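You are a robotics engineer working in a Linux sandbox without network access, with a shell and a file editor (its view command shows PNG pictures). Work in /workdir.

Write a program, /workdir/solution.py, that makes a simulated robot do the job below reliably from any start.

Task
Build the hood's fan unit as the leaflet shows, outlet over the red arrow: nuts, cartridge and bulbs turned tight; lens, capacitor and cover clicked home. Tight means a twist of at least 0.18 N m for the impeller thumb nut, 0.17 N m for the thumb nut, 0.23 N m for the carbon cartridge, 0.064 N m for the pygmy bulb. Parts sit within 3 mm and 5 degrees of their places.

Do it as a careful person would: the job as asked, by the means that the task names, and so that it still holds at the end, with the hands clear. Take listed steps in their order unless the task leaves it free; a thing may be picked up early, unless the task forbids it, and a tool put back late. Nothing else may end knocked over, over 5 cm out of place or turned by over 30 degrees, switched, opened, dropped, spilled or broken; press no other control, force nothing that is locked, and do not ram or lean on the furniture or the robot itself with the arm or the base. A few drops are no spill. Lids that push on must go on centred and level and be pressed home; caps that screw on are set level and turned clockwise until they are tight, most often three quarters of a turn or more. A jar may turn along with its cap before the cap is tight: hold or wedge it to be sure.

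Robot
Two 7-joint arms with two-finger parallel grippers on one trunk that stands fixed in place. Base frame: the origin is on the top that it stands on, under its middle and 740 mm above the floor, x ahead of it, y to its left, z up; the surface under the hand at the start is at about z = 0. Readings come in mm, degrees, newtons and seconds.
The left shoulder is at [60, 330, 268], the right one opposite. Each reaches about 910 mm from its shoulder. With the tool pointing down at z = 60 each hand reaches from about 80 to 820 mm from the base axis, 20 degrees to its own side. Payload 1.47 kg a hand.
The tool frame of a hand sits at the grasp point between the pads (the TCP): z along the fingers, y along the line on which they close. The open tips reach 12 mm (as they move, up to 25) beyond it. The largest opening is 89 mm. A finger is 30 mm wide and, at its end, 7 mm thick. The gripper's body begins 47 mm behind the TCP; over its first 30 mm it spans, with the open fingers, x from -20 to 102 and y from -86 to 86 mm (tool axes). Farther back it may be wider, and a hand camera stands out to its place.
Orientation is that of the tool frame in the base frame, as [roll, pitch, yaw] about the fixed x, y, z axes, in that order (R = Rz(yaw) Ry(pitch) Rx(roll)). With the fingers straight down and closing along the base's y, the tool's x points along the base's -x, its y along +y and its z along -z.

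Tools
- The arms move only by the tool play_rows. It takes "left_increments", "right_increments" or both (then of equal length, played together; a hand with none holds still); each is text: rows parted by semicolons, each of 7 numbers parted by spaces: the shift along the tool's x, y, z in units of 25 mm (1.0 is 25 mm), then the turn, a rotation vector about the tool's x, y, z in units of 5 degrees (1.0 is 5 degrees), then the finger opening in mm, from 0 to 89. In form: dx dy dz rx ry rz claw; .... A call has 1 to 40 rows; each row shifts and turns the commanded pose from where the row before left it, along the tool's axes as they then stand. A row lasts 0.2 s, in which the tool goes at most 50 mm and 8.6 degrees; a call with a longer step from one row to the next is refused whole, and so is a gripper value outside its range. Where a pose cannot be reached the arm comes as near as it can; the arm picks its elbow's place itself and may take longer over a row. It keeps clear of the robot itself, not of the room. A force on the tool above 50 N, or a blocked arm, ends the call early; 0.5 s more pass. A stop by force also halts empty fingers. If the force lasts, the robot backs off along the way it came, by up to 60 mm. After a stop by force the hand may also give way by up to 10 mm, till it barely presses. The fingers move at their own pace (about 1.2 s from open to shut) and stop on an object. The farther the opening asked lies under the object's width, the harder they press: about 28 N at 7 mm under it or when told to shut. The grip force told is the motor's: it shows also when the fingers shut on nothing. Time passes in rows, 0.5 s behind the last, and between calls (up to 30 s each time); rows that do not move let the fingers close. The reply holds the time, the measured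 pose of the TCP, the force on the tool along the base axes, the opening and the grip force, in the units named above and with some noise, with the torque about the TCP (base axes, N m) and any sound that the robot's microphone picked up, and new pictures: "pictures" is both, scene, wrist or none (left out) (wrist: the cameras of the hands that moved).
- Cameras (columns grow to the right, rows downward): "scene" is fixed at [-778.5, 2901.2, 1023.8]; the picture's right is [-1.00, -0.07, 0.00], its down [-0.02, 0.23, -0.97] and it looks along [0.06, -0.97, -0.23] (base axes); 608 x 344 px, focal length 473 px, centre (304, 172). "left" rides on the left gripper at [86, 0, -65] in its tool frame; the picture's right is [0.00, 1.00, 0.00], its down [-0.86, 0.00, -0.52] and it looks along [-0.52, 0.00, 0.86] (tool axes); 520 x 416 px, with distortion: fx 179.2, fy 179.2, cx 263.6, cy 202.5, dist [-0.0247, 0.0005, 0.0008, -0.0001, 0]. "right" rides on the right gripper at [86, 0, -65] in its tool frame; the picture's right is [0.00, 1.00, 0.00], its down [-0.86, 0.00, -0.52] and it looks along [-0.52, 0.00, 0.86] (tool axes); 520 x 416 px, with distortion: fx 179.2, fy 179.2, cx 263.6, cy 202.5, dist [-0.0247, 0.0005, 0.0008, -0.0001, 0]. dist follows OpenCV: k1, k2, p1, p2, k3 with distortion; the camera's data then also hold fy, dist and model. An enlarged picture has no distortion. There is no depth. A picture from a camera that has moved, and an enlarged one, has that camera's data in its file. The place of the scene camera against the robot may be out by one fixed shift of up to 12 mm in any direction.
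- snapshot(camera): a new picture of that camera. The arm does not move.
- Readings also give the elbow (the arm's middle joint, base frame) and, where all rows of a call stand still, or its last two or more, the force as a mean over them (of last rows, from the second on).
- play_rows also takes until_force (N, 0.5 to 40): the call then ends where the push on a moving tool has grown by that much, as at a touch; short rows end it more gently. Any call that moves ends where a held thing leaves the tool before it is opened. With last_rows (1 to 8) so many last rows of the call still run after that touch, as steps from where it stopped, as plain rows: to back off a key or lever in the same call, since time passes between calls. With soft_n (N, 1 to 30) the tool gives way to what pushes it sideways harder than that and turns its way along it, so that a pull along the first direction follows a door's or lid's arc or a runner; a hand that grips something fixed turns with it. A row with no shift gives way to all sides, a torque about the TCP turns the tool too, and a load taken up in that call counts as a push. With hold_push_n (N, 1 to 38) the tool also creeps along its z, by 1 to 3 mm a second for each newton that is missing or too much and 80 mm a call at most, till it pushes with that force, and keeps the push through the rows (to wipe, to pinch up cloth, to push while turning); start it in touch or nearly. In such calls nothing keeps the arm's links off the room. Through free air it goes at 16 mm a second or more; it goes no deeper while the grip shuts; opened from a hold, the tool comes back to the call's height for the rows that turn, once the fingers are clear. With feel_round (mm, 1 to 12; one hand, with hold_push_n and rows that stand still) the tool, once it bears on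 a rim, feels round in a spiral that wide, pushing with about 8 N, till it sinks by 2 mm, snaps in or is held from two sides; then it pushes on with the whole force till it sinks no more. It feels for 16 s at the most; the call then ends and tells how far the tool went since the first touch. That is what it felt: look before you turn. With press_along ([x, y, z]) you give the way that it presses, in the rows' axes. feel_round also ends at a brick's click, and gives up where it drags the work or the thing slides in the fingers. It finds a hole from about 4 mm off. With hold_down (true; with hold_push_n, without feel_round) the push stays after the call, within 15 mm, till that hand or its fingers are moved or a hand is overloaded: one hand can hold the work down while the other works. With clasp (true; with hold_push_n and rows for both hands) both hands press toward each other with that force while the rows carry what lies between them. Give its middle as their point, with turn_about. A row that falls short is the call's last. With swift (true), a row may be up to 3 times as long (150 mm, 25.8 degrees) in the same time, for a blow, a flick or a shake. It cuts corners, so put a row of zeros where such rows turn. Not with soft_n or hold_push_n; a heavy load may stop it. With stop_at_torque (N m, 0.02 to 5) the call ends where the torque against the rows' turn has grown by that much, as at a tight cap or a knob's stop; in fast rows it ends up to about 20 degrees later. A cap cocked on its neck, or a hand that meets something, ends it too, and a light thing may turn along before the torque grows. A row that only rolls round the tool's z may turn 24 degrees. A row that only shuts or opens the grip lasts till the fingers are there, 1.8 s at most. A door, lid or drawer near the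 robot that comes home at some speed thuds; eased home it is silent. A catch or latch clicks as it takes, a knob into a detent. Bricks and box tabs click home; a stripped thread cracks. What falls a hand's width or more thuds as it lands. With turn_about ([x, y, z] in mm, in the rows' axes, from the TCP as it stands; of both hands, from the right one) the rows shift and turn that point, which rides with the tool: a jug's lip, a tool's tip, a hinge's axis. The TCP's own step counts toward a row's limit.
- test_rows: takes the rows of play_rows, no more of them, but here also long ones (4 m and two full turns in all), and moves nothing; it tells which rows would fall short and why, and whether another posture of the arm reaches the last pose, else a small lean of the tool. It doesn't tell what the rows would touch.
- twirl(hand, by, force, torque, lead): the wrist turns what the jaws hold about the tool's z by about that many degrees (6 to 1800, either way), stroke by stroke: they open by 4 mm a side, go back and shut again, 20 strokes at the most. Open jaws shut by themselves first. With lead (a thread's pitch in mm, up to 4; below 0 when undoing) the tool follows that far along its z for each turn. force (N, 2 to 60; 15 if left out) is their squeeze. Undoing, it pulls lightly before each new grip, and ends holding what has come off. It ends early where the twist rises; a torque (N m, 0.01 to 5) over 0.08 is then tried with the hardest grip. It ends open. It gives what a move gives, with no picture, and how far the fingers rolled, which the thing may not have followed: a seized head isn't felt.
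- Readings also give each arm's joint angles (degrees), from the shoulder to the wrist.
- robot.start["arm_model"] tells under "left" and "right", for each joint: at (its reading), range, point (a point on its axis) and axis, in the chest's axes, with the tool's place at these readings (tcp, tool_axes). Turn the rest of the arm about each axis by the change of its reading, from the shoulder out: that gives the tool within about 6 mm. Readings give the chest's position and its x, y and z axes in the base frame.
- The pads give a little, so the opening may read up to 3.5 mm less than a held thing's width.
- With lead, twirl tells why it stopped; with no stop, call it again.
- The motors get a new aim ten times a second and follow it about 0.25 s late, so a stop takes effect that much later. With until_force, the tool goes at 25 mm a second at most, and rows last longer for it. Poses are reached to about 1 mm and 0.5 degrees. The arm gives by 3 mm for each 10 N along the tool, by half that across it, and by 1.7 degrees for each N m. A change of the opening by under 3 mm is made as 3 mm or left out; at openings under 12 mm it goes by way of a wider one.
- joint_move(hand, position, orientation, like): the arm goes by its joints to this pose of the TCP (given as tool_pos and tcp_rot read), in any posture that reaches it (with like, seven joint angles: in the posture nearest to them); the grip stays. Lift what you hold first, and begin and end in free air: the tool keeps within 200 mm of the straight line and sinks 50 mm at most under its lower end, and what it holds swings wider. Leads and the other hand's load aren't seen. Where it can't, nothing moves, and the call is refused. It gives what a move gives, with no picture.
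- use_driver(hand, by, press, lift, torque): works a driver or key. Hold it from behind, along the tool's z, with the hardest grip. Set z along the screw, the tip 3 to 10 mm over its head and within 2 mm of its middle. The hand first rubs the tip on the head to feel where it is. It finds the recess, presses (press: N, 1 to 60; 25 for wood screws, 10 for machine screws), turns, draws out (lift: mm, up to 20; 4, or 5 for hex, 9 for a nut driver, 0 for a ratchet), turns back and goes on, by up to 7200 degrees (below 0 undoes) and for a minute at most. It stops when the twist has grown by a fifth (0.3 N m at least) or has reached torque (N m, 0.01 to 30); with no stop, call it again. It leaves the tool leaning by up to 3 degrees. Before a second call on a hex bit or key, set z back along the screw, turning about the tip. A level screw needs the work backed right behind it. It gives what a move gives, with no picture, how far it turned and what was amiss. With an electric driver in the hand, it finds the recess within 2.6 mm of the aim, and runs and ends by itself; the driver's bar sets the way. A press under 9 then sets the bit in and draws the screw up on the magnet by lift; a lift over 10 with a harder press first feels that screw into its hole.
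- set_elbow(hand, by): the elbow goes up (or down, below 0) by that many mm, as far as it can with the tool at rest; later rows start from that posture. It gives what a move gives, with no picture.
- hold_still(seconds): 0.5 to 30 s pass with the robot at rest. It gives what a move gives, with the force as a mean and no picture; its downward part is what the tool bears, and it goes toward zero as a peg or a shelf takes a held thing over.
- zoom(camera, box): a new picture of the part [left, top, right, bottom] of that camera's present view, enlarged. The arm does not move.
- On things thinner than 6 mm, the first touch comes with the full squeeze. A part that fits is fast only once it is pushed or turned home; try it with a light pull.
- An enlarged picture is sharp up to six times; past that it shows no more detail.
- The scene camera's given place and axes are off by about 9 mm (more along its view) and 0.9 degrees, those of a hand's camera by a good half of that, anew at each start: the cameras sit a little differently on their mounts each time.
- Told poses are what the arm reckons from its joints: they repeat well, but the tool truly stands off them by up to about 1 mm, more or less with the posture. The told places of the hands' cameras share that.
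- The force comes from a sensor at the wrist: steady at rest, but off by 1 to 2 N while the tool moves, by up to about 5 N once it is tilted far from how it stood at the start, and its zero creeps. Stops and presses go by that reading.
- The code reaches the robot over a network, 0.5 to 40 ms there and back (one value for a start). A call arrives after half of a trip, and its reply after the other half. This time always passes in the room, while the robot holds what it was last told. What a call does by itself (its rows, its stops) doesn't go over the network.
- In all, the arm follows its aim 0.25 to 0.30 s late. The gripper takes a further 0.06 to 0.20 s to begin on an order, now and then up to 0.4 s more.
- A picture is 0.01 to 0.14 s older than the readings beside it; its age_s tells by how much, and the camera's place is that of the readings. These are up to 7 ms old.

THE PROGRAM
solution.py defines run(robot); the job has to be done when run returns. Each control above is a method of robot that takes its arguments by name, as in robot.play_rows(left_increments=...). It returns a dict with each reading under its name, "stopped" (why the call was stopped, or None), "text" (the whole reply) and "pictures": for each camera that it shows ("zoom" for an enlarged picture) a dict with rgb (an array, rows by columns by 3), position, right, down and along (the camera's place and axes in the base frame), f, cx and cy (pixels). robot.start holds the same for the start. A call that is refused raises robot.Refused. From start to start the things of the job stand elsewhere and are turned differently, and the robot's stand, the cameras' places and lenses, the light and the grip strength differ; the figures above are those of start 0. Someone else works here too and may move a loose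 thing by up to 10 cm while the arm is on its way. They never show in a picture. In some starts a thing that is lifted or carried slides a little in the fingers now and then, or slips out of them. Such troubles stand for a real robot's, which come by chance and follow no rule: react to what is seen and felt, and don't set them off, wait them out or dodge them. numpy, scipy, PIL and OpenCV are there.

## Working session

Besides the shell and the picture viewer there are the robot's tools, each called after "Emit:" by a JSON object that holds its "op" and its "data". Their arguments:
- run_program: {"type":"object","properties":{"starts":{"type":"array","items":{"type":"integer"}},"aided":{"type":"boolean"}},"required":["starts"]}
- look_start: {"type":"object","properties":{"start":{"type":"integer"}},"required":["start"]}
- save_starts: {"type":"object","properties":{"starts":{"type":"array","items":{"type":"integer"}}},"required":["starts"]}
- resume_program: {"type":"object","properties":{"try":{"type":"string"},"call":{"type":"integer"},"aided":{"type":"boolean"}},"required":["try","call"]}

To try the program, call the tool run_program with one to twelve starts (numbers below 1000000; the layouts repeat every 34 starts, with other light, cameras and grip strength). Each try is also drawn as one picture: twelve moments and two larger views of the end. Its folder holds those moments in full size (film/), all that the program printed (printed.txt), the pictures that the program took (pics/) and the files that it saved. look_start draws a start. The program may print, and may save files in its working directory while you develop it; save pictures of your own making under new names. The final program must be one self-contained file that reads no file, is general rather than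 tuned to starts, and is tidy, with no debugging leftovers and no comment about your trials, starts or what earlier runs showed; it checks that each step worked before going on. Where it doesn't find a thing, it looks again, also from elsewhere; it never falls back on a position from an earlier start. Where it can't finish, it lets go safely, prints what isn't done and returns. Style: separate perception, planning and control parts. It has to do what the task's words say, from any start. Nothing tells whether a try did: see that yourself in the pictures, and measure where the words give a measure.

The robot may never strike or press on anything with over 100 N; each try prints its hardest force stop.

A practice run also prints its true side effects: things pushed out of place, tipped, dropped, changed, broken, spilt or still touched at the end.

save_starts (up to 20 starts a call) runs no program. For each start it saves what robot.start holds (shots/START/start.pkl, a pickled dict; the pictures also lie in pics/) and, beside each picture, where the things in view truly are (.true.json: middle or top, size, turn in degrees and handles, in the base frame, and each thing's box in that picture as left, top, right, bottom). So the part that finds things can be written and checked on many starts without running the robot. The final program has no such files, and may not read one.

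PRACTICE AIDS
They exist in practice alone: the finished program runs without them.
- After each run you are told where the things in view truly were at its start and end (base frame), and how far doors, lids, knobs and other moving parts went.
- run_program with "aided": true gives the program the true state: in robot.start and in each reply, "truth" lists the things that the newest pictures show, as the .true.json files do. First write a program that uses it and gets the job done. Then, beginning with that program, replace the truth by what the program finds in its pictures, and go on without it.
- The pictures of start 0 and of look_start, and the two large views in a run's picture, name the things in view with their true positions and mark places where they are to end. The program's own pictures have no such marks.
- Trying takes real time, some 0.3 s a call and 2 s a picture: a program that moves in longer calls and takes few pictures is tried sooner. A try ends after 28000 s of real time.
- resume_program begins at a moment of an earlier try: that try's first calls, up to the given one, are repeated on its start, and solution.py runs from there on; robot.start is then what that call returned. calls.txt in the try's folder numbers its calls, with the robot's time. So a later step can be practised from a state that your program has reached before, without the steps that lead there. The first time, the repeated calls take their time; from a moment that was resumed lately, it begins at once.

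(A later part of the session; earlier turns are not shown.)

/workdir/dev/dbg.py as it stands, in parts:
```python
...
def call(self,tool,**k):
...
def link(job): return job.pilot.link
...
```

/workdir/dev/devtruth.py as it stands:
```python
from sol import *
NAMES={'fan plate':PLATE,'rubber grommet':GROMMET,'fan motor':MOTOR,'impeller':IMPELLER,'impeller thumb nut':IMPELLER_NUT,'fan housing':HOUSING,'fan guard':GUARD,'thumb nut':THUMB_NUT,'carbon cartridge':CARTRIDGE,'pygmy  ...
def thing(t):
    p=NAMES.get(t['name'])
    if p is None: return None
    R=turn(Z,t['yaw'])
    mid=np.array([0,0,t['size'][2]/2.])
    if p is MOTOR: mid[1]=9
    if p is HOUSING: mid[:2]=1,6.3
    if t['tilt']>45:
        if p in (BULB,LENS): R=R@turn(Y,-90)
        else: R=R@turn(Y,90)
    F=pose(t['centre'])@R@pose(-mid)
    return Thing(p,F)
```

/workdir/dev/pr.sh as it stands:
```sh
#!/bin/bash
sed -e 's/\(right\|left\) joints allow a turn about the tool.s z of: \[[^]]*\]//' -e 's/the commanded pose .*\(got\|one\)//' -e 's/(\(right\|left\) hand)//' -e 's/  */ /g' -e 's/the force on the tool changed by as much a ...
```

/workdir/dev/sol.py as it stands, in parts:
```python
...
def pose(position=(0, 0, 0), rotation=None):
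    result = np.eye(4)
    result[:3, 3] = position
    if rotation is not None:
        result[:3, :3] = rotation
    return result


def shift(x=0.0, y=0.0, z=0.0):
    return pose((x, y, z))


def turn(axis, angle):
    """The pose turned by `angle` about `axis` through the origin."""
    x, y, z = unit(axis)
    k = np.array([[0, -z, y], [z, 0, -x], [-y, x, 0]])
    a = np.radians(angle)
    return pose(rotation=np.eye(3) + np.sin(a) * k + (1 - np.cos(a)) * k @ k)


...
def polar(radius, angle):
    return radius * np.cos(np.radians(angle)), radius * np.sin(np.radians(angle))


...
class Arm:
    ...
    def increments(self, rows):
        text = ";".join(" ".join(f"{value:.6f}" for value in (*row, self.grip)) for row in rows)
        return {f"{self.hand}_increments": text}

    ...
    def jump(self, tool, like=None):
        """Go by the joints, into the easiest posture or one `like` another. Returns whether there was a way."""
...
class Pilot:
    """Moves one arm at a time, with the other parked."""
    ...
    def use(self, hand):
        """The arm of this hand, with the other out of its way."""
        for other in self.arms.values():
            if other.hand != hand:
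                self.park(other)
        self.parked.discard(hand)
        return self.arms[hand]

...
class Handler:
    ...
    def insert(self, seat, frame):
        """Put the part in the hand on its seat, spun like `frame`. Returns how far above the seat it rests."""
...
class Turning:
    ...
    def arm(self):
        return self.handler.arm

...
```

```bash
cd /workdir; cat /tmp/plan_a.txt /tmp/plan_b.txt | grep -E "NONE|SWEEP|PRESS|CAL|1[1-9]" | cut -c1-200; dev/pr.sh 031_start68 170 | grep -v "sighted \[\]" | head -90
```

```text
0 66s housing: l8 7,13 | thumb nut 1: r0 0,1 > SWEEP 180 | capacitor: l11 0,0 > l3 1,1 | lens: r20 1,1 > l16 3,3
32 78s cover: r10 0,0 > r18 4,7 | capacitor: r15 3,1 > r3 1,1 | lens: r19 1,1 > r10 3,3
12 78s bulb 2: r25 2,2 > r3 1,1 | capacitor: l8 4,1 > l3 1,2 | lens: r14 1,1 > r17 3,3
13 64s lens: r19 2,1 > l10 3,3
14 74s capacitor: l9 1,1 > r3 1,2 | lens: l12 1,1 > l17 3,3
15 62s bulb 2: r9 1,1 > r3 1,1 | capacitor: r8 3,1 > l3 1,1
16 88s capacitor: r10 0,0 > l6 1,1 | lens: r14 1,1 > r11 3,3
31 91s cover: l13 1,1 > l6 3,5 > PRESS 12 | lens: l12 1,1 > l17 3,3
33 266s bulb 2: l35 12,4 > r6 1,1 | capacitor: l8 2,1 > l3 2,1 | lens: r12 1,1 > r10 3,3
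29 166s bulb 1: r25 2,2 > r5 1,1 | bulb 2: r8 1,1 > r3 1,1 | lens: r14 1,1 > r23 3,3
21 87s capacitor: l9 7,1 > r3 1,2 | lens: r14 1,1 > l17 3,3
1 92s bulb 1: r21 8,0 > r3 1,1 | lens: r12 4,1 > r17 3,3
2 96s bulb 1: r8 5,1 > r3 1,1 | lens: r14 1,1 > r17 3,3
3 105s capacitor: l9 2,1 > r3 1,1 | lens: l14 1,1 > l17 3,3
4 87s lens: r15 1,1 > l10 3,3
6 67s bulb 2: r25 2,2 > r6 1,1 | capacitor: r9 1,1 > l6 1,1 | lens: r14 1,1 > r17 3,3
7 65s lens: r13 1,1 > l10 3,3
8 67s bulb 1: r15 1,1 > r3 1,1 | capacitor: l9 1,1 > l3 1,1
9 66s capacitor: r9 2,1 > l6 1,1 | lens: r15 1,2 > r17 3,3
10 77s bulb 1: r29 16,3 > r3 2,1 | bulb 2: l8 1,1 > l3 1,1 | capacitor: r8 1,1 > r3 1,1 | lens: r12 2,1 > r23 3,3
11 77s bulb 1: r21 1,0 > r5 1,1 | lens: r19 1,1 > r23 3,3
17 84s bulb 2: l20 4,0 > r6 1,1 | lens: r12 2,1 > r10 3,3
18 72s lens: r19 1,1 > l11 3,3
19 72s bulb 1: l9 4,1 > l6 1,1 | lens: r21 1,1 > r10 3,3
22 167s capacitor: r8 1,1 > r6 1,1 | lens: r14 4,1 > r17 3,3
24 126s bulb 2: r35 5,4 > r3 1,1 | lens: r12 1,1 > r23 3,3
25 101s bulb 1: l15 2,1 > r6 1,1 | bulb 2: l10 1,0 > l3 2,1 | lens: r14 2,1 > r11 3,3
26 104s bulb 2: l15 2,1 > r3 1,1 | lens: r14 1,1 > l17 3,3
27 90s lens: l12 1,1 > l17 3,3
28 95s capacitor: r9 1,1 > r6 1,2 | lens: r14 3,1 > r17 3,3
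[39 28] plate sighted [(np.float64(0.37), array([315., 271., 62.])), (np.float64(0.02), array([154., 456., 62.]))]
[62 46] mount left -150.0 150.0 [4.62 1.42 7.07] [0.1 0.01 0.57] 0.906
[65 54] no glide True
[89 74] mount right -150.0 150.0 [ 3.29 -1.46 5.04] [-0.15 -0.07 -0.39] 0.852
[89 74] sighted [('leaflet', 0.41, 667.0, 269.0), ('housing', 0.69, 521.0, 663.0), ('housing', 0.21, 517.0, 680.0), ('guard', 0.45, 303.0, 10.0), ('guard', 0.31, 303.0, 1
[89 74] sighted [('motor', 0.36, 322.0, 507.0), ('motor', 0.2, 314.0, 498.0), ('lens', 0.5, 483.0, -138.0), ('lens', 0.49, 483.0, -138.0), ('bulb holder', 0.44, 531.0, 31
[89 74] sighted [('bulb', 0.56, 536.0, 341.0), ('bulb', 0.48, 424.0, 452.0), ('bulb', 0.36, 405.0, 451.0), ('bulb', 0.27, 406.0, 455.0), ('bulb', 0.26, 425.0, 455.0), ('i
[89 74] #### SAVED before grommet 1 real 193 cpu 29 mem 326
[89 74] == grommet 1 left 3 3.006 3.706 True
[92 100] REFUSED joint_move was refused: it found no way there; nothing moved
[97 112] confirm grommet [-1.08 -2.09] 0.988 85 0.045
[99 114] confirm grommet [-0.72 -0.68] 0.988 85 0.082
[101 118] gripped [ 0.47 0.34 -0.11] 16.3 17.8 8.7 [0.1 0. 0.2]
[102 118] confirm grommet [-0.61 -0.8 ] 0.979 48 0.18
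[106 122] in hand [-0.21 0.15 -0.12] [-0.33 0.95 0.06] 0.755 49
[107 122] plate [-0.92 -1.04 0.78] [-0. -0. -0.74] 0.916 642
[110 126] pushed 4 False [ 0.06 0.15 18.57] [0.2 0. 0. ]
[111 128] pushed 8 False [ 0.36 0.95 12.57] [0.4 0.3 0.3]
[116 136] no glide True
[117 136] REFUSED joint_move was refused: it found no way there; nothing moved
[118 136] REFUSED joint_move was refused: it found no way there; nothing moved
[126 153] pressed 8 [-0.74 1.05 14.5 ] [-0.1 -0.9 1.5] True
[129 156] measured 0.159 69
[129 156] fitted grommet 1 True False [0. 0. 0.]
grommet 1: the grommet isn't on its seat
[133 159] REFUSED joint_move was refused: it found no way there; nothing moved
[135 166] no glide True
[142 171] confirm motor [-0.04 0.66] 0.89 374 0.073
[142 171] confirm grommet [-3.58 1.97] 1.0 42 0.248
[142 171] confirm bulb [ 1.77 -1.62] 0.942 103 0.124
[142 171] == grommet 1 right 0 0.016 0.011 True
[143 180] no glide True
[144 180] REFUSED joint_move was refused: it found no way there; nothing moved
[149 189] confirm grommet [ 7.59 -2.21] 0.34 53 0.05
grommet 1: the grommet isn't where it was
[156 194] confirm motor [0.1 0.22] 0.872 117 None
[156 194] confirm grommet [ 4.29 -0.92] 0.694 49 0.099
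[156 194] confirm bulb [1.34 3.04] 0.905 21 None
[156 194] == grommet 1 right 1 0.017 0.011 True
[159 202] confirm grommet [-0.57 -1.99] 0.5 46 0.081
[161 203] confirm grommet [-0.67 -1.53] 0.6 45 0.012
[164 208] gripped [0.3 0.42 0.29] 19.2 17.8 16.7 [0.6 0.1 0.6]
[165 208] confirm grommet [-0.15 -0.17] 0.8 25 0.015
[169 211] in hand [0.13 0.03 0.64] [ 0.01 -0.74 -0. ] 0.444 63
[169 211] in hand [-1.13 0. 1.43] [ 0.34 1.99 -0. ] 0.516 62
[170 211] plate [ 1.41 0.89 -0.64] [0. 0. 0.77] 0.92 974
[172 215] pushed 4 False [-0.33 0.46 5.15] [ 0.7 -0.4 0.5]
[179 228] pressed 8 [ 0.45 1.06 -0.96] [ 0.1 -1.4 2.3] True
[182 231] measured 0.047 64
[182 231] fitted grommet 1 True False [0. 0. 0.]
grommet 1: the grommet isn't on its seat
[189 238] confirm motor [-0.2 -0.34] 0.913 357 0.05
[189 238] confirm grommet [2.5 2.14] 0.643 42 0.039
[189 238] confirm bulb [0.84 2.07] 0.89 127 0.062
[189 238] == grommet 1 right 1 0.412 0.014 True
[192 247] confirm grommet [ 4.04 -2.89] 0.179 56 0.019
grommet 1: the grommet isn't where it was
[196 250] REFUSED joint_move was refused: it found no way there; nothing moved
[198 256] no glide True
[205 262] confirm motor [1.55 1.15] 0.902 377 0.109
[205 262] confirm grommet [ 1.09 -0.43] 0.5 40 0.01
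[205 262] confirm bulb [ 0.95 -0.37] 0.898 108 0.085
[205 262] == grommet 1 right 0 0.392 0.014 True
[206 270] no glide True
[207 270] REFUSED joint_move was refused: it found no way there; nothing moved
[212 279] confirm grommet [-0.65 0.32] 0.226 53 0.01
grommet 1: the grommet isn't where it was
[216 283] REFUSED joint_move was refused: it found no way there; nothing moved
[218 290] no glide True
[225 295] confirm motor [-0.26 -1.77] 0.868 386 0.095
[225 295] confirm grommet [-1.28 -0.81] 0.645 31 0.055
[225 295] confirm bulb [-0.41 -3.03] 0.898 127 0.038
[225 295] == grommet 1 right 0 0.114 0.014 True
[226 303] no glide True
[227 303] REFUSED joint_move was refused: it found no way there; nothing moved
[232 311] confirm grommet [ 3.45 -4.45] 0.132 53 0.0
grommet 1: the grommet isn't where it was
[234 313] REFUSED joint_move was refused: it found no way there; nothing moved
[236 319] no glide True
[243 325] confirm motor [ 0.42 -0. ] 0.903 380 0.109
[243 325] confirm grommet [3.26 1.87] 0.415 41 0.043
[243 325] confirm bulb [0.5 1.68] 0.898 108 0.085
[243 325] == grommet 1 right 1 0.78 0.014 True
[244 334] no glide True
[245 334] REFUSED joint_move was refused: it found no way there; nothing moved
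[250 342] confirm grommet [-2. 2.65] 0.105 57 0.0
grommet 1: the grommet isn't where it was
[254 346] REFUSED joint_move was refused: it found no way there; nothing moved
[256 352] no glide True
[263 358] confirm motor [ 0.78 -0.14] 0.916 380 0.109
```

```bash
cd /workdir; for s in 69 71 73 75 78 91 100; do echo "--- $s"; dev/pr.sh 031_start$s 130 | sed -n '1,/SAVED before motor/p' | grep -E "== grommet|gripped|in hand|plate \[|pushed|pressed|fitted|^grommet|STOPPED" | head -40 | sed -e 's/^\[\([0-9]*\) [0-9]*\]/\1/' -e 's/STOPPED stopped in row . (.* hand)://' | cut -c1-90 | grep -v "plate \[" ; done
```

```text
--- 69
91 == grommet 1 left 0 0.009 0.006 True
102 gripped [ 0.27 -0.59 -0.2 ] 16.8 17.8 7.0 [ 0.4 -0.2 0. ]
107 in hand [0.16 0.28 0.36] [-0.61 0.46 -0.03] 0.608 51
110 pushed 4 False [ 0.67 -0.6 5.57] [ 2.7 -3.4 -2.8]
119 pressed 8 [ 0.53 0.03 -0.35] [0.1 0. 0.6] True
122 fitted grommet 1 True True [ 0.29 -0.4 -0.53]
122 == grommet 2 right 1 0.001 0.174 True
135 gripped [-0.03 0.43 0.8 ] 16.3 17.8 7.8 [ 0.5 -0.1 0.2]
140 in hand [-0.89 -0.12 -0.01] [ 0.16 -1.32 0.01] 0.833 48
143 pushed 4 False [ 0.7 -0.08 18.65] [0.2 0.1 0. ]
144 pushed 8 False [ 1.1 0.52 12.85] [ 1.2 0. -0.6]
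152 pressed 8 [-0.34 0.26 12.87] [-0.9 -0.1 1.1] True
155 fitted grommet 2 True False [0. 0. 0.]
grommet 2: the grommet isn't on its seat
162 == grommet 2 left 0 0.057 0.03 True
172 gripped [0.05 0.66 0.16] 19.2 17.8 12.5 [ 0.6 -0.1 -0.2]
177 in hand [-0.01 -0.13 -0.07] [ 0.21 -0.28 0.03] 0.206 63
177 in hand [-2.12 -0.09 -1.85] [0.12 9.58 0.02] 0.377 61
180 pushed 4 False [-0.5 -0.79 5.24] [0.1 0.7 0.3]
188 pressed 8 [ 0.05 -1.07 -0.58] [0.3 0.6 1.2] True
191 fitted grommet 2 True False [0. 0. 0.]
grommet 2: the grommet isn't on its seat
204 == grommet 2 left 0 0.405 0.03 True
grommet 2: the grommet isn't where it was
220 == grommet 2 left 0 0.276 0.03 True
grommet 2: the grommet isn't where it was
234 == grommet 2 left 0 0.069 0.03 True
grommet 2: the grommet isn't where it was
244 == grommet 2 left 0 0.026 0.03 True
grommet 2: the grommet isn't where it was
258 == grommet 2 left 0 0.042 0.03 True
grommet 2: the grommet isn't where it was
358 == grommet 2 right 0 0.003 0.184 True
369 gripped [0.38 1.16 0.6 ] 16.8 17.8 7.2 [0.2 0.3 0.2]
374 in hand [-0.49 -0.06 -0.22] [ 0.02 -1. 0.01] 0.827 52
377 pushed 4 False [ 0.62 0.22 18.37] [0.1 0.1 0.2]
--- 71
91 == grommet 1 left 0 0.609 0.333 True
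105 gripped [ 0.42 -0.1 -0.5 ] 16.4 17.8 8.7 [ 0.2 -0.1 0.2]
110 in hand [-0.56 0.12 0.74] [-0.24 0.37 -0. ] 0.857 49
113 pushed 4 False [-0.09 -0.13 17.88] [ 0. -0.1 0.4]
114 pushed 8 False [-0.09 0.17 17.38] [ 0. -0.1 0.4]
115 STOPPED stopped in row 3 : it sank and bears again, or is held from two sides; 
116 pushed 8 True [ 1.11 -0.53 9.28] [ 0.9 -0.4 1. ]
123 pressed 8 [ 0.15 -0.41 -0.77] [0.4 0.1 1.4] True
126 fitted grommet 1 True True [ 0.34 -0.15 -1. ]
126 == grommet 2 left 0 0.0 0.444 True
133 gripped [-0.16 0.04 -0.3 ] 16.4 17.8 7.2 [0.7 0. 0.3]
138 in hand [ 0.1 -0.3 0.18] [0.7 1.05 0.02] 0.755 49
142 pushed 4 False [ 0.64 0.14 18.81] [0.6 0.3 0.6]
143 pushed 8 False [ 0.94 -0.16 13.11] [ 0.8 -0.1 0.4]
150 pressed 8 [-0.26 0.59 15.41] [ 0.1 -0.2 1.2] True
153 fitted grommet 2 True False [0. 0. 0.]
grommet 2: the grommet isn't on its seat
160 == grommet 2 left 0 0.419 0.432 True
168 gripped [0.03 0.3 0.3 ] 19.3 17.8 14.4 [ 2.7 -1.3 2.6]
173 in hand [ 0.19 -0.08 0.66] [0.07 0.09 0.01] 0.452 62
173 in hand [ 1.3 0.12 -3.56] [-0.06 -2.2 -0.01] 0.557 61
178 pushed 4 False [ 0.49 -0.33 6.49] [0.5 0.2 0.7]
185 pressed 8 [ 1.37 -0.64 7.29] [2. 0.8 2.9] True
188 fitted grommet 2 True False [0. 0. 0.]
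grommet 2: the grommet isn't on its seat
195 == grommet 2 left 1 0.459 0.429 True
203 gripped [-0.88 -0.95 -0.12] 16.7 17.8 8.0 [0.3 0.1 0.5]
208 in hand [-0.17 -0.02 -0.67] [-0.02 -0.84 -0. ] 0.423 52
208 in hand [-0.57 0.12 2.71] [-0.24 -8.59 0.02] 0.538 52
211 STOPPED stopped in row 7 : the held thing left the tool; 
211 pushed 4 False [ 0.33 -0.33 10.25] [ 0.3 0.4 -0.2]
grommet 2: the grommet slipped out
306 == grommet 2 left 0 0.0 0.486 True
313 gripped [ 0.15 -0.3 -0.5 ] 16.4 17.8 7.1 [0.1 0. 0.4]
318 in hand [-0.54 -0.05 -0.99] [0.05 0.15 0.01] 0.714 49
--- 73
91 == grommet 1 right 1 0.003 0.007 True
98 gripped [-0.38 0.07 -0.7 ] 16.8 17.8 6.9 [ 0.1 -0.2 0. ]
103 in hand [-0.51 0.12 1.35] [-0.16 -1.06 -0.01] 0.788 52
106 pushed 4 False [-0.12 -0.16 18.01] [ 0.1 -0.2 0.5]
107 pushed 8 False [ 1.28 -0.06 11.91] [2.5 0.3 0.4]
115 pressed 8 [-0.85 -0.08 -0.81] [ 0. -0.8 0.9] True
118 fitted grommet 1 True True [-0.15 -0.23 0.18]
118 == grommet 2 right 1 0.002 0.019 True
126 gripped [-0.81 -0.35 0.7 ] 16.4 17.8 6.9 [ 0.3 -0.3 0.2]
131 in hand [-0.11 -0.17 0.68] [ 0.22 -1.1 0.02] 0.796 49
136 pushed 4 False [-0.29 -0.53 18.07] [ 0.3 -0.1 -0.1]
137 pushed 8 False [-0.19 -0.43 10.27] [ 1.8 0.2 -0.3]
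144 pressed 8 [ 0.4 0.55 -0.93] [ 0. -0.7 0.6] True
147 fitted grommet 2 True True [ 0.05 0.2 -0.51]
147 == grommet 3 left 0 0.0 0.026 True
160 gripped [-0.44 -0.7 0.4 ] 16.4 17.8 7.4 [-0.1 0.1 0.1]
165 in hand [ 0.12 0.3 -0.2 ] [-0.57 0.26 -0.03] 0.551 49
168 pushed 4 False [ 0.15 -0.01 18.62] [0. 0.5 0.3]
169 pushed 8 False [ 0.65 -0.21 17.22] [0.2 0.7 0. ]
170 STOPPED stopped in row 3 : it sank and bears again, or is held from two sides; 
171 pushed 8 True [0.45 0.89 8.02] [0.6 0.7 0.3]
179 pressed 8 [ 0.47 -0.08 -1.27] [0.1 0.3 0.9] True
182 fitted grommet 3 True True [0.23 0.13 0.3 ]
--- 75
91 == grommet 1 right 1 0.0 0.009 True
98 gripped [-0.28 -0.24 -0.5 ] 16.7 17.8 6.9 [ 0. -0.1 0.4]
103 in hand [-0.61 -0.09 0.44] [ 0.03 -1.55 0. ] 0.769 52
108 pushed 4 False [-0.33 -0.16 17.84] [ 0. -0.5 0. ]
109 pushed 8 False [-0.93 -0.46 -0.56] [-0.3 -0.9 0.5]
112 fitted grommet 1 True True [0.01 0.35 0.24]
112 == grommet 2 right 0 0.0 0.017 True
120 gripped [ 0.35 0.06 -0.6 ] 16.1 17.8 6.5 [ 0.3 -0.2 -0.1]
125 in hand [-0.7 0.06 -0.13] [-0.04 -1.15 -0. ] 0.745 47
128 pushed 4 False [ 0.05 0.67 18.41] [ 0.2 0.1 -0.2]
129 pushed 8 False [ 0.25 0.67 17.51] [ 0. 0. -0.3]
130 STOPPED stopped in row 3 : it sank and bears again, or is held from two sides; 
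131 pushed 8 True [-0.85 -0.23 -1.09] [-1.6 -1.4 5.3]
134 fitted grommet 2 True True [-0.09 0.05 0.55]
134 == grommet 3 right 1 0.033 0.022 True
grommet 3: the fingers were stopped above the grommet
153 == grommet 3 right 3 6.196 3.012 True
164 gripped [ 0.69 -0.82 -0.51] 16.5 17.8 6.0 [-0.2 -0.7 0.4]
169 in hand [-0.68 -0.13 -0.43] [ 0.31 0.14 -0.07] 0.723 47
172 pushed 4 False [0.18 0.41 1.48] [ 0.5 0.7 -0.4]
175 fitted grommet 3 True True [ 0.23 0.11 -0.3 ]
--- 78
89 == grommet 1 right 1 0.002 0.008 True
96 gripped [0.96 0.81 0.5 ] 16.0 17.8 6.6 [-0.2 -0.1 0.2]
101 in hand [-0.94 0.16 -0.44] [-0.3 1.4 -0. ] 0.755 49
104 pushed 4 False [-0.11 0.52 0.31] [-0.2 -0.8 0.2]
107 fitted grommet 1 True True [ 0.23 0.23 -0.95]
107 == grommet 2 right 2 3.023 3.095 True
grommet 2: the right arm found no way down
125 == grommet 2 right 3 3.021 3.095 True
136 gripped [-0.27 0.07 0.69] 16.0 17.8 5.5 [-0.7 -0.2 0.2]
141 in hand [-0.36 -0.25 0.45] [ 0.42 1.37 -0.08] 0.854 48
144 pushed 4 False [ 0.11 0.59 18.48] [-0.2 -0.3 -0.3]
145 pushed 8 False [-0.59 1.29 -0.62] [-3.1 0.7 5.3]
148 fitted grommet 2 True True [ 0.05 -0.16 -0.43]
148 == grommet 3 left 5 10.18 6.143 True
160 gripped [0.38 0.24 0.02] 16.8 17.8 7.7 [0.4 0. 0. ]
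165 in hand [-0.36 -0. 0.1 ] [ 0.1 -0.35 -0.07] 0.889 63
169 pushed 4 False [ 1.02 -0.29 18.4 ] [0.5 0.1 0.2]
170 pushed 8 False [-0.48 -0.59 11.2 ] [-0.1 -0.4 0.2]
177 pressed 8 [ 0.38 0.2 -0.59] [0.2 0.6 0.9] True
180 fitted grommet 3 True True [ 0.24 -0.4 1.9 ]
--- 91
91 == grommet 1 left 0 0.13 0.438 True
104 gripped [-0.16 -0.23 -0.5 ] 16.8 17.8 6.8 [-0.2 -0.5 0.5]
109 in hand [-0.82 -0.03 -0.21] [ 0.09 1.25 -0.01] 0.714 49
112 pushed 4 False [-0.26 -0.07 18.32] [-0.3 -0.3 0.4]
113 pushed 8 False [-0.46 1.03 9.82] [-0.3 0. 0.2]
122 pressed 8 [ 0.14 -0.11 -0.89] [-0.5 -0.7 1.2] True
125 fitted grommet 1 True True [-0.17 -0.32 -1.31]
125 == grommet 2 left 3 3.614 3.452 True
grommet 2: the grommet isn't where it was
137 == grommet 2 left 3 3.188 3.452 True
144 gripped [ 0.1 0.21 -0.21] 16.4 17.8 6.5 [ 0.2 -0.3 1.1]
149 in hand [-0.11 -0.28 0.17] [ 0.36 0.66 -0.04] 0.708 48
152 pushed 4 False [-0.28 -0.08 18.9 ] [ 0.5 -0.4 0.2]
153 pushed 8 False [ 0.12 0.12 17. ] [-0.2 -1.2 -0.3]
154 STOPPED stopped in row 3 : it sank and bears again, or is held from two sides; 
155 pushed 8 True [-0.48 -0.48 11.9 ] [ 0.7 -0.3 1.2]
168 pressed 8 [ 0.61 0.2 -0.95] [-0.3 -0.6 1.1] True
171 fitted grommet 2 True True [-0.27 -0.01 0.3 ]
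171 == grommet 3 right 1 0.003 0.018 True
182 gripped [-0.08 -0.19 -0.6 ] 16.4 17.8 7.5 [-0.1 -0.2 0.2]
191 in hand [-0.6 -0.04 0.45] [0.04 1.1 0. ] 0.723 47
194 pushed 4 False [-0.33 -0.1 -0.53] [-0.1 -0.2 0.7]
197 fitted grommet 3 True True [ 0.16 -0.24 -0.53]
--- 100
91 == grommet 1 left 1 0.002 0.004 True
102 gripped [-0.04 -0.55 -0.1 ] 16.0 17.8 7.2 [0.3 0.4 0.2]
107 in hand [-0.14 0.17 -0.15] [-0.41 1.62 0. ] 0.653 49
110 pushed 4 False [ 0.7 0.08 18.51] [ 0.1 0.1 -0.3]
111 pushed 8 False [ 1. 0.48 10.01] [ 0.7 0.8 -0.1]
120 pressed 8 [ 0.42 0.17 -0.53] [0.1 0.9 1.1] True
123 fitted grommet 1 True True [ 0.22 -0.09 -0.56]
123 == grommet 2 left 0 0.0 0.014 True
131 gripped [-0.33 0.04 0.2 ] 16.0 17.8 7.5 [-0.1 0.3 0.2]
136 in hand [-0.57 -0.02 -1.41] [0.19 0.87 0. ] 0.625 48
141 pushed 4 False [ 0.68 -0.81 19.84] [0. 0.3 0.3]
142 pushed 8 False [ 0.68 -0.21 0.44] [1.8 0.1 0.8]
145 fitted grommet 2 True True [-0.36 -0.3 0.44]
145 == grommet 3 right 1 0.001 6.91 True
160 gripped [ 0.14 -0.26 0. ] 16.0 17.8 7.4 [ 0. -0.4 -0.2]
165 in hand [-0.26 -0.25 0.31] [0.37 1.41 0.02] 0.681 47
168 pushed 4 False [ 0. 0.61 18.09] [ 0.1 0.8 -0.7]
169 pushed 8 False [ 0.6 1.01 -1.01] [-0.2 -0.3 0.4]
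172 fitted grommet 3 True True [ 0.22 -0.44 -0.19]
```

```bash
cd /workdir; dev/pr.sh 031_start73 150 | sed -n '/SAVED before cartridge/,$p' | grep -v "sighted \[\]" | head -60; for s in 75 78 91 100; do echo "--- $s"; dev/pr.sh 031_start$s 130 | sed -n '/SAVED before cartridge/,/fitted cartridge/p' | grep -E "turned|stroke|sweep|pushed|fitted" | cut -c1-80 | awk '{printf "%s | ", $0} END {print ""}' | sed -e 's/\[[0-9]* [0-9]*\] //g' -e 's/turned //g' | cut -c1-1100; done
```

```text
[513 755] #### SAVED before cartridge real 1385 cpu 83 mem 325
[513 755] == cartridge right 0 0.01 0.061 True
[516 759] confirm cartridge [-0.37 -0.57] 0.86 344 0.0
[518 761] confirm cartridge [ 0.72 -0.32] 0.872 313 0.0
[520 764] gripped [-0.22 0.23 0.28] 12.0 12.1 24.8 [ 0. -1.2 -0.1]
[521 764] confirm cartridge [-0.33 0.61] 0.706 252 0.0
[525 770] in hand [ 0.11 0.15 -0.5 ] [-0.1 -0.04 0.44] 0.861 251
[526 770] plate [-0.39 0.08 -0.49] [0. 0. 0.05] 0.956 1028
[529 775] pushed 4 False [-0.05 -0.05 2.58] [ 0.3 -1.2 -2.7]
[529 775] sweep right -150.0 150.0 1.972
[531 777] measured 0.821 312
cartridge: the cartridge isn't on its thread
[543 788] confirm cartridge [-2.18 0.22] 0.34 359 0.0
[543 788] confirm capacitor [0.74 3. ] 0.5 134 0.217
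[543 788] confirm cover [0.4 1.49] 0.809 220 0.023
[543 788] confirm bulb holder [0.17 1.2 ] 0.626 214 0.059
[543 788] confirm bulb [0.44 1.37] 0.926 81 0.007
[549 793] confirm capacitor [1.17 2.29] 0.459 231 0.258
[549 793] confirm cover [0.34 0.15] 0.731 376 0.009
[549 793] confirm bulb holder [0.04 0.07] 0.571 268 0.049
[549 793] confirm bulb [0.1 0.14] 0.946 92 0.006
[555 796] confirm capacitor [0.21 0.01] 0.412 272 0.303
[555 796] confirm cover [0.31 0.02] 0.795 435 0.013
[555 796] confirm bulb holder [1.18 0.22] 0.75 444 0.05
[555 796] confirm bulb [0.47 0.14] 0.955 110 0.005
[593 821] confirm leaflet [-0.83 -0.2 ] 0.552 368 None
[593 821] confirm capacitor [-0.63 -1.91] 0.427 351 0.338
[593 821] confirm cover [-1.07 -1.67] 0.901 658 0.003
[593 821] confirm burner crown [-0.32 -0.13] 0.714 280 0.267
[593 821] confirm lens [ 0.15 -0.42] 0.764 1511 0.006
[593 821] confirm bulb holder [-1.43 -1.51] 0.779 942 0.048
[593 821] confirm bulb [-0.76 -2. ] 0.891 165 0.006
[593 821] confirm bulb [0.06 0.09] 0.774 323 0.051
[627 853] confirm leaflet [-0.93 -1.35] 0.595 513 0.0
[627 853] confirm capacitor [1.21 1.44] 0.421 418 0.27
[627 853] confirm cover [-0.2 0.42] 0.746 618 0.003
[627 853] confirm burner crown [-0.38 0.27] 0.75 152 0.24
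[627 853] confirm lens [-0.12 -0.13] 0.849 1193 0.007
[627 853] confirm bulb holder [ 0.4 -0.42] 0.872 958 0.097
[627 853] confirm bulb [ 0.27 -0.17] 0.938 128 0.007
[627 853] confirm bulb [-0.06 0.13] 0.81 326 0.054
cartridge: the cartridge wasn't found
[629 863] no glide True
[636 869] confirm capacitor [-0.26 2.43] 0.404 146 0.13
[636 869] confirm cover [0.26 0.87] 0.818 220 0.023
[636 869] confirm bulb holder [-0.63 1.23] 0.63 216 0.059
[636 869] confirm bulb [-0.38 1.5 ] 0.914 81 0.007
[642 873] confirm capacitor [ 3.64 -4.46] 0.502 241 0.044
[642 873] confirm cover [0.21 0.09] 0.712 378 0.014
[642 873] confirm bulb holder [0.02 0.09] 0.592 265 0.06
[642 873] confirm bulb [0.06 0.15] 0.924 92 0.006
[648 877] confirm capacitor [ 6.17 -7.92] 0.897 243 0.0
[648 877] confirm cover [ 0.46 -0.02] 0.756 443 0.012
[648 877] confirm bulb holder [1.14 0.07] 0.775 445 0.044
[648 877] confirm bulb [0.47 0.09] 0.947 114 0.004
[686 903] confirm leaflet [-2.24 2.11] 0.677 365 None
[686 903] confirm capacitor [ 0.02 -0.5 ] 0.843 337 0.0
[686 903] confirm cover [-0.41 -1.26] 0.855 655 0.005
[686 903] confirm burner crown [ 0.52 -0.35] 0.714 280 0.291
[686 903] confirm lens [-0.04 0.19] 0.758 1504 0.01
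--- 75
pushed 4 False [0.31 0.1 2.72] [ 0.5 0.3 -3.6] | sweep right -150.0 150.0 1.938 | 72.3 True 0.0 [-0.6 -0.2 -4.7] | 1.0 True 0.16 [-0.1 -0.6 -4.2] | 0.9 True 0.14 [-0.1 -0.1 -4.2] | 1.0 True 0.19 [ 0.2 -0.1 -4.2] | 0.9 True 0.19 [ 0.1 -0.2 -4.2] | 0.9 True 0.2 [ 0.1 -0.1 -4.2] | 0.9 True 0.22 [-0.3 -0.3 -4.1] | 0.8 True 0.22 [-0.2 -0.2 -4.3] | 0.8 True 0.24 [-0.2 -0.3 -4.1] | 0.9 True 0.25 [-0.3 -0.3 -4.2] | 0.7 True 0.27 [-0.3 -0.3 -4.1] | 0.8 True 0.24 [ 0.3 -0.5 -4.1] | 0.9 True 0.26 [ 0.1 -0.6 -4.2] | 0.2 True 0.7 [ 0.5 -0.7 -4. ] | fitted cartridge True True [ 0.51 -0.03 1.2 ] | 
--- 78
pushed 4 False [-0.04 -0.47 3.02] [ 0. 0.7 -2.2] | sweep right -150.0 150.0 1.939 | 75.073 True 0.0 [-2.4 0.1 0.1] | 0.6 True 0.15 [-1.1 -0.4 0.5] | 0.7 True 0.16 [-0.8 -0.3 0.4] | 0.8 True 0.16 [-0.4 -0.6 0.3] | 0.8 True 0.18 [-0.6 -0.4 0.7] | 0.8 True 0.2 [-0.7 -0.2 0.2] | 0.6 True 0.21 [-0.7 -0.2 0.4] | 0.6 True 0.21 [-1.1 -0.1 0.1] | 0.7 True 0.21 [-0.5 -0.3 0.7] | 0.9 True 0.22 [-0.3 -0.3 0.4] | 0.5 True 0.23 [-0.5 -0.4 0.4] | 0.6 True 0.23 [-0.7 -0.5 0.4] | -0.3 True 0.75 [-0.1 -1.1 0.7] | fitted cartridge True True [ 0.31 -0.52 0.99] | 
--- 91
pushed 4 False [ 0.3 -0.54 2.76] [ 0.4 0.3 -1.5] | sweep right -150.0 150.0 1.948 | 72.7 True 0.0 [ 0.3 -0.8 -2.8] | 0.7 True 0.13 [ 0.4 -0.8 -2.6] | 0.7 True 0.15 [ 0.4 -0.5 -2.5] | 0.7 True 0.16 [ 0.3 -0.4 -2.4] | 0.5 True 0.17 [ 0.5 -0.7 -2.5] | 0.6 True 0.19 [ 0.5 -0.7 -2.5] | 0.6 True 0.2 [ 0.6 -0.6 -2.4] | 0.8 True 0.22 [ 0.5 -0.7 -2.3] | 0.4 True 0.23 [ 0.3 -0.5 -2.4] | 0.5 True 0.22 [ 0.2 -0.5 -2.5] | 0.6 True 0.23 [ 0.1 -0.6 -2.4] | 0.7 True 0.24 [ 0.2 -0.5 -2.5] | 0.3 True 0.22 [ 0.2 -0.7 -2.4] | -0.3 True 0.65 [ 0.8 -0.9 -2.4] | fitted cartridge True True [ 0.95 -0.58 0.55] | 
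--- 100
pushed 4 False [ 0.66 -0.06 17.88] [ 1.1 0.3 -2.1] | pushed 8 False [ 0.56 -0.66 3.18] [ 2.5 -3.4 -0.5] | sweep right -150.0 150.0 3.078 | 72.3 True 0.0 [ 1.7 0.5 -3.1] | 1.1 True 0.16 [ 1.2 0.2 -3.5] | 1.0 True 0.16 [ 1.2 0.6 -3.5] | 1.0 True 0.18 [ 1.3 0.4 -3.5] | 0.9 True 0.17 [ 1.2 0.5 -3.4] | 0.8 True 0.22 [ 1.2 0.5 -3.3] | 1.1 True 0.16 [ 0.7 0.4 -3.7] | 0.9 True 0.1 [ 2. 0.5 -4. ] | 0.9 True 0.14 [ 2.3 0.4 -3.5] | 0.9 True 0.24 [ 2. 0.4 -3.5] | 0.8 True 0.15 [ 1.8 0.6 -3.7] | 1.0 True 0.16 [ 2.5 0.9 -4.1] | 0.8 True 0.22 [ 2.1 0.2 -3.2] | 0.1 True 0.64 [ 1.7 0. -3.4] | fitted cartridge True True [ 0.81 -1.07 1.19] | 
```

```bash
cd /workdir/runs/031_start73; ls | head -20; sed -n '528,540p' calls.txt | cut -c1-330; ls f_c052* f_c053* f_c054*
```

```text
calls.txt
f_c0094_001_grommet.jpg
f_c0096_002_grommet.jpg
f_c0099_003_grommet.jpg
f_c0103_004_grommet.jpg
f_c0104_005_plate.jpg
f_c0104_006_plate.jpg
f_c0118_007_grommet.jpg
f_c0121_008_grommet.jpg
f_c0124_009_grommet.jpg
f_c0127_010_grommet.jpg
f_c0131_011_grommet.jpg
f_c0132_012_plate.jpg
f_c0132_013_plate.jpg
f_c0147_014_grommet.jpg
f_c0156_015_grommet.jpg
f_c0158_016_grommet.jpg
f_c0161_017_grommet.jpg
f_c0165_018_grommet.jpg
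f_c0166_019_plate.jpg
528 777.0 s zoom
529 779.2 s play_rows
530 780.2 s play_rows
531 781.5 s play_rows
532 782.9 s play_rows
533 784.3 s play_rows
534 785.6 s play_rows
535 786.0 s test_rows
536 788.5 s play_rows
537 788.5 s zoom
538 788.6 s zoom
539 788.6 s zoom
540 788.7 s zoom
f_c0521_095_cartridge.jpg
f_c0525_096_cartridge.jpg
f_c0526_097_plate.jpg
f_c0526_098_plate.jpg
f_c0531_099_cartridge.jpgls: cannot access 'f_c054*': No such file or directory
```

```bash
cd /workdir; dev/pr.sh 031_start91 200 | sed -n '/SAVED before cover/,$p' | grep -v -E "sighted \[\]|confirm" | head -40; echo; dev/pr.sh 031_start100 200 | sed -n '/SAVED before cover/,$p' | grep -v -E "sighted \[\]|confirm" | head -24; echo; grep -h "test_rows" runs/031_start*/printed.txt | sed -e 's/^\[[0-9 ]*\]//' -e 's/row [0-9]*: //' -e 's/short by.*degrees;//' | cut -c1-100 | sort | uniq -c | sort -rn; grep -c REFUSED runs/031_start*/printed.txt;  grep -h "^[a-z].*: the" runs/031_start{75,78,91,100}/printed.txt | sort | uniq -c
```

```text
[697 1058] #### SAVED before cover real 1779 cpu 111 mem 331
[697 1058] == cover left 6 6.462 6.398 True
[704 1070] gripped [-0.06 -0.16 0.06] 37.7 37.2 24.1 [ 0.5 -1.4 -0.6]
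[707 1071] test_rows (row 29: the arm would meet the robot's body; short by 13.0 mm and 0.0 degrees; no clear posture reaches the last pose from here; it does with the too
[707 1071] no glide False
[711 1078] test_rows (row 9: the arm would meet the robot's body; short by 14.0 mm and 0.0 degrees; no clear posture reaches the last pose from here; it does with the tool
[711 1078] no glide False
cover: the left arm found no way down
[714 1087] in hand [ 0.09 -0.02 -0.56] [ 0.23 0.73 -0.21] 1.0 93
[716 1089] set down 1.468
[721 1099] no glide True
[728 1108] == cover left 6 7.121 13.398 True
[729 1123] no glide True
[737 1135] gripped [ 0.28 -0.24 -0.34] 37.7 37.2 24.9 [ 0. -1.3 -0.7]
[740 1137] test_rows (row 29: the arm would meet the robot's body; short by 15.0 mm and 0.0 degrees; no clear posture reaches the last pose from here; it does with the too
[740 1137] no glide False
[744 1145] test_rows (row 9: the arm would meet the robot's body; short by 13.0 mm and 0.0 degrees; no clear posture reaches the last pose from here; it does with the tool
[744 1145] no glide False
cover: the left arm found no way down
[747 1153] in hand [-0.2 0.2 -0.91] [ 0.08 0.4 -0.35] 1.0 93
[749 1156] set down 1.211
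[757 1164] == cover left 5 3.693 15.989 True
[765 1182] gripped [0.51 0.04 0.35] 37.7 37.2 24.7 [ 0.2 -1.3 -0.4]
[768 1184] test_rows (row 30: the arm would meet the robot's body; short by 39.0 mm and 0.0 degrees; no clear posture reaches the last pose from here; it does with the too
[768 1184] no glide False
[772 1190] test_rows (row 7: the arm would meet the robot's body; short by 8.0 mm and 0.0 degrees; no clear posture reaches the last pose from here; it does with the tool 
[772 1190] no glide False
cover: the left arm found no way down
[775 1199] in hand [ 0.26 -0.16 -0.72] [ 0.17 -0.6 -0.3 ] 0.86 93
[777 1202] set down 1.003
[785 1211] == cover left 6 5.223 20.398 True
[792 1227] gripped [ 0.49 -0.62 0.46] 37.7 37.2 25.0 [ 0.4 -1.3 -0.6]
[797 1236] in hand [ 0.34 -0.22 0.04] [ 0.86 -0. 0.08] 1.0 71
[798 1236] plate [0.79 0.51 0.57] [ 0. -0. -0.42] 0.935 1034
[801 1240] pushed 4 False [-0.26 -0.18 10.55] [-1.9 -1.9 1. ]
[802 1241] pushed 8 False [-0.46 0.02 10.45] [-1.9 -1.5 1.1]
[803 1245] STOPPED stopped in row 3 : it sank and bears again, or is held from two sides; 
[804 1246] pushed 8 True [-1.26 0.12 1.05] [-0.9 -2.2 2.4]
[809 1257] no glide True
[811 1263] test_rows (row 3: the arm would meet the other arm; short by 32.0 mm and 0.0 degrees; another posture of the arm reaches the last pose)

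[722 1012] #### SAVED before cover real 1853 cpu 89 mem 322
[722 1012] == cover right 10 0.002 0.0 False
[729 1028] gripped [0.89 0.32 0.18] 53.8 53.1 23.6 [ 0.7 0.2 -0.2]
[734 1034] in hand [-0.16 -0.28 1.56] [ 0.43 -5.3 -0.39] 0.688 138
[736 1036] set down 0.428
[738 1039] == cover right 18 4.125 6.703 True
[745 1047] gripped [-0.29 -0.45 0.2 ] 53.8 53.1 24.8 [ 0.8 3.6 -0.4]
[748 1049] test_rows (row 20: the arm would meet the robot's body; short by 30.0 mm and 0.0 degrees; no clear posture reaches the last pose from here; it does with the too
[748 1049] no glide False
[752 1056] test_rows (row 10: the arm would meet the robot's body; short by 33.0 mm and 0.0 degrees; no clear posture reaches the last pose from here; it does with the too
[752 1056] no glide False
cover: the right arm found no way down
[755 1060] in hand [ 1.05 -0.18 -0.93] [ 0.26 -0.43 0.13] 1.0 123
[757 1063] set down 1.568
[762 1076] no glide True
[769 1083] == cover right 18 4.126 13.703 True
[770 1098] no glide True
[778 1110] gripped [ 0.18 0.73 -0. ] 53.8 53.1 25.1 [0.5 3.6 0.1]
[781 1112] test_rows (row 20: the arm would meet the robot's body; short by 31.0 mm and 0.0 degrees; no clear posture reaches the last pose from here; it does with the too
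[781 1112] no glide False
[785 1119] test_rows (row 10: the arm would meet the robot's body; short by 32.0 mm and 0.0 degrees; no clear posture reaches the last pose from here; it does with the too
[785 1119] no glide False
cover: the right arm found no way down
[788 1124] in hand [0.4 0.04 0.07] [ 0.05 1.42 -0.03] 0.855 124

     28  test_rows (the arm would meet the robot's body;  no clear posture reaches the last pose from here; 
      4  test_rows (the arm would meet the other arm;  another posture of the arm reaches the last pose)
      1  test_rows (the arm would meet the other arm;  no clear posture reaches the last pose from here; it 
      1  test_rows (the arm is stretched;  another posture of the arm reaches the last pose)
      1  test_rows (joint 4 at its end (1 is at the shoulder);  another posture of the arm reaches the last 
runs/031_start100/printed.txt:14
runs/031_start68/printed.txt:13
runs/031_start69/printed.txt:5
runs/031_start71/printed.txt:3
runs/031_start73/printed.txt:3
runs/031_start75/printed.txt:6
runs/031_start78/printed.txt:6
runs/031_start91/printed.txt:6
      1 bulb 1: the fingers were stopped above the bulb
      1 bulb 2: the bulb isn't where it was
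      7 cover: the left arm found no way down
      2 cover: the right arm found no way
      7 cover: the right arm found no way down
      1 grommet 2: the grommet isn't where it was
      1 grommet 2: the right arm found no way down
      1 grommet 3: the fingers were stopped above the grommet
      1 impeller nut: the left arm did not get through: out of reach
```

```bash
cd /workdir; cat > solution.py <<'E'
import sys,re
sys.path.insert(0,'/workdir/dev')
from dbg import *
def run(robot):
    P=Pilot(robot); arm=P.use('right'); out=[]
    def probe(R,az,z,opening,r0=230):
        u=np.array([*polar(1,az),0]); base=np.array([60,-330,z])
        start=pose(base+u*r0)@turn(Z,az)@R
        arm.grip=opening
        rows=arm.rows([shift(z=120)@start,start],150,40); k=len(rows)
        step=np.r_[start[:3,:3].T@(-u*6)/25,0,0,0]
        t=P.link.call('test_rows',**arm.increments(rows+[step]*min(28,40-k)))['text']
        m=re.search(r'\(row (\d+): ([^;]*); short by ([\d.]+)',t)
        if not m: return 'ok'
        n=int(m[1])-k
        return ('pre' if n<=0 else '%.0f'%(r0-6*n+float(m[3])))+('' if 'body' in m[2] else '('+m[2][:7]+')')
    for az in (0,):
        for name,yaw in (('radial closing, lean -y',-90),('radial closing, lean +y',90),('tang closing, lean out',0),('tang closing, lean in',180)):
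            for flip in (0,180):
                arm.grip=89
                R0=turn(Z,yaw)@turn(Y,180)@turn(Z,flip)
                if not arm.jump(shift(330,-330,300)@turn(Z,az)@R0): print('nojump')
                for z,op in ((35,62),(35,12),(100,62)):
                    print(az,name,flip,z,op,[probe(turn(Z,yaw)@turn(Y,p)@turn(Y,180)@turn(Z,flip),az,z,op) for p in ((0,15,30,45,60,75) if yaw in (90,-90,0) else (0,15,30))],flush=True)
E
```

```text
(no output)
```

Emit:
{"op": "run_program", "data": {"starts": [100]}}

```text
start 100: the program ran to its end; ended at 31 s after 135 calls; force stops 0; side effects: none; picture: runs/032_start100/film.png
truly, at the start (base frame, mm): fan plate middle [280.0, -232.0, 60.0], turned -1.0 degrees; rubber grommet middle [232.0, 291.0, 5.0], turned -180.0 degrees; rubber grommet middle [541.0, -11.0, 5.0], turned 67.0 degrees; rubber grommet middle [470.0, -105.0, 5.0], turned 148.0 degrees; fan motor middle [333.0, -20.0, 30.0], turned -123.0 degrees; impeller middle [257.0, 154.0, 18.0], turned -73.0 degrees; fan housing middle [534.0, 192.0, 45.0], turned 21.0 degrees; fan guard middle [504.0, -624.0, 11.0], turned 10.0 degrees; impeller thumb nut middle [302.0, 311.0, 14.0], turned -172.0 degrees; thumb nut middle [280.0, -467.0, 9.0], turned -149.0 degrees; thumb nut middle [333.0, -521.0, 9.0], turned 111.0 degrees; carbon cartridge middle [482.0, -443.0, 20.0], turned -85.0 degrees; pygmy bulb middle [499.0, -320.0, 13.0], turned -6.0 degrees; pygmy bulb middle [447.0, 3.0, 13.0], turned -8.0 degrees; lamp lens middle [86.0, -503.0, 25.0], turned -62.0 degrees; capacitor middle [202.0, -407.0, 12.0], turned 175.0 degrees
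truly, at the end (base frame, mm): fan plate middle [280.0, -232.0, 60.0], turned -1.0 degrees; rubber grommet middle [232.0, 291.0, 5.0], turned -180.0 degrees; rubber grommet middle [541.0, -11.0, 5.0], turned 67.0 degrees; rubber grommet middle [470.0, -105.0, 5.0], turned 148.0 degrees; fan motor middle [333.0, -20.0, 30.0], turned -123.0 degrees; impeller middle [257.0, 154.0, 18.0], turned -73.0 degrees; fan housing middle [534.0, 192.0, 45.0], turned 21.0 degrees; fan guard middle [504.0, -624.0, 11.0], turned 10.0 degrees; impeller thumb nut middle [302.0, 311.0, 14.0], turned -172.0 degrees; thumb nut middle [280.0, -467.0, 9.0], turned -149.0 degrees; thumb nut middle [333.0, -521.0, 9.0], turned 111.0 degrees; carbon cartridge middle [482.0, -443.0, 20.0], turned -85.0 degrees; pygmy bulb middle [499.0, -320.0, 13.0], turned -6.0 degrees; pygmy bulb middle [447.0, 3.0, 13.0], turned -8.0 degrees; lamp lens middle [86.0, -503.0, 25.0], turned -62.0 degrees; capacitor middle [202.0, -407.0, 12.0], turned 175.0 degrees
0 radial closing, lean -y 0 35 62 ['175(joint 4)', '164(joint 4)', '163', '156', '151', '146']
0 radial closing, lean -y 0 35 12 ['175(joint 4)', '164(joint 4)', '163', '156', '151', '146']
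0 radial closing, lean -y 0 100 62 ['159', '161', '155', '146', '140', '137']
0 radial closing, lean -y 180 35 62 ['175(joint 4)', '164(joint 4)', '163', '156', '151', '146']
0 radial closing, lean -y 180 35 12 ['175(joint 4)', '164(joint 4)', '163', '156', '151', '146']
0 radial closing, lean -y 180 100 62 ['159', '161', '155', '146', '140', '137']
0 radial closing, lean +y 0 35 62 ['175(joint 4)', '164', '163', '157', '151', '146']
0 radial closing, lean +y 0 35 12 ['175(joint 4)', '164', '163', '157', '151', '146']
0 radial closing, lean +y 0 100 62 ['159', '157', '151', '144', '137', '137']
0 radial closing, lean +y 180 35 62 ['175(joint 4)', '164', '163', '158', '151', '146']
0 radial closing, lean +y 180 35 12 ['175(joint 4)', '164', '163', '158', '151', '146']
0 radial closing, lean +y 180 100 62 ['159', '157', '151', '145', '137', '137']
0 tang closing, lean out 0 35 62 ['182', '156', '124', '93', '85', '83']
0 tang closing, lean out 0 35 12 ['182', '156', '124', '93', '85', '83']
0 tang closing, lean out 0 100 62 ['178', '150', '118', '84', '75', '76']
0 tang closing, lean out 180 35 62 ['175(joint 4)', '110', '86', '85', '85', '83']
0 tang closing, lean out 180 35 12 ['175(joint 4)', '110', '86', '85', '85', '83']
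0 tang closing, lean out 180 100 62 ['140(joint 2)', '103', '77', '75', '76', '76']
0 tang closing, lean in 0 35 62 ['175(joint 4)', 'pre(joint 4)', 'pre(joint 2)']
0 tang closing, lean in 0 35 12 ['175(joint 4)', 'pre(joint 4)', 'pre(joint 2)']
0 tang closing, lean in 0 100 62 ['140(joint 2)', '220(joint 2)', 'pre(joint 2)']
0 tang closing, lean in 180 35 62 ['182', 'pre(joint 4)', 'pre(joint 2)']
0 tang closing, lean in 180 35 12 ['182', 'pre(joint 4)', 'pre(joint 2)']
0 tang closing, lean in 180 100 62 ['178', '220(joint 2)', 'pre(joint 2)']
```

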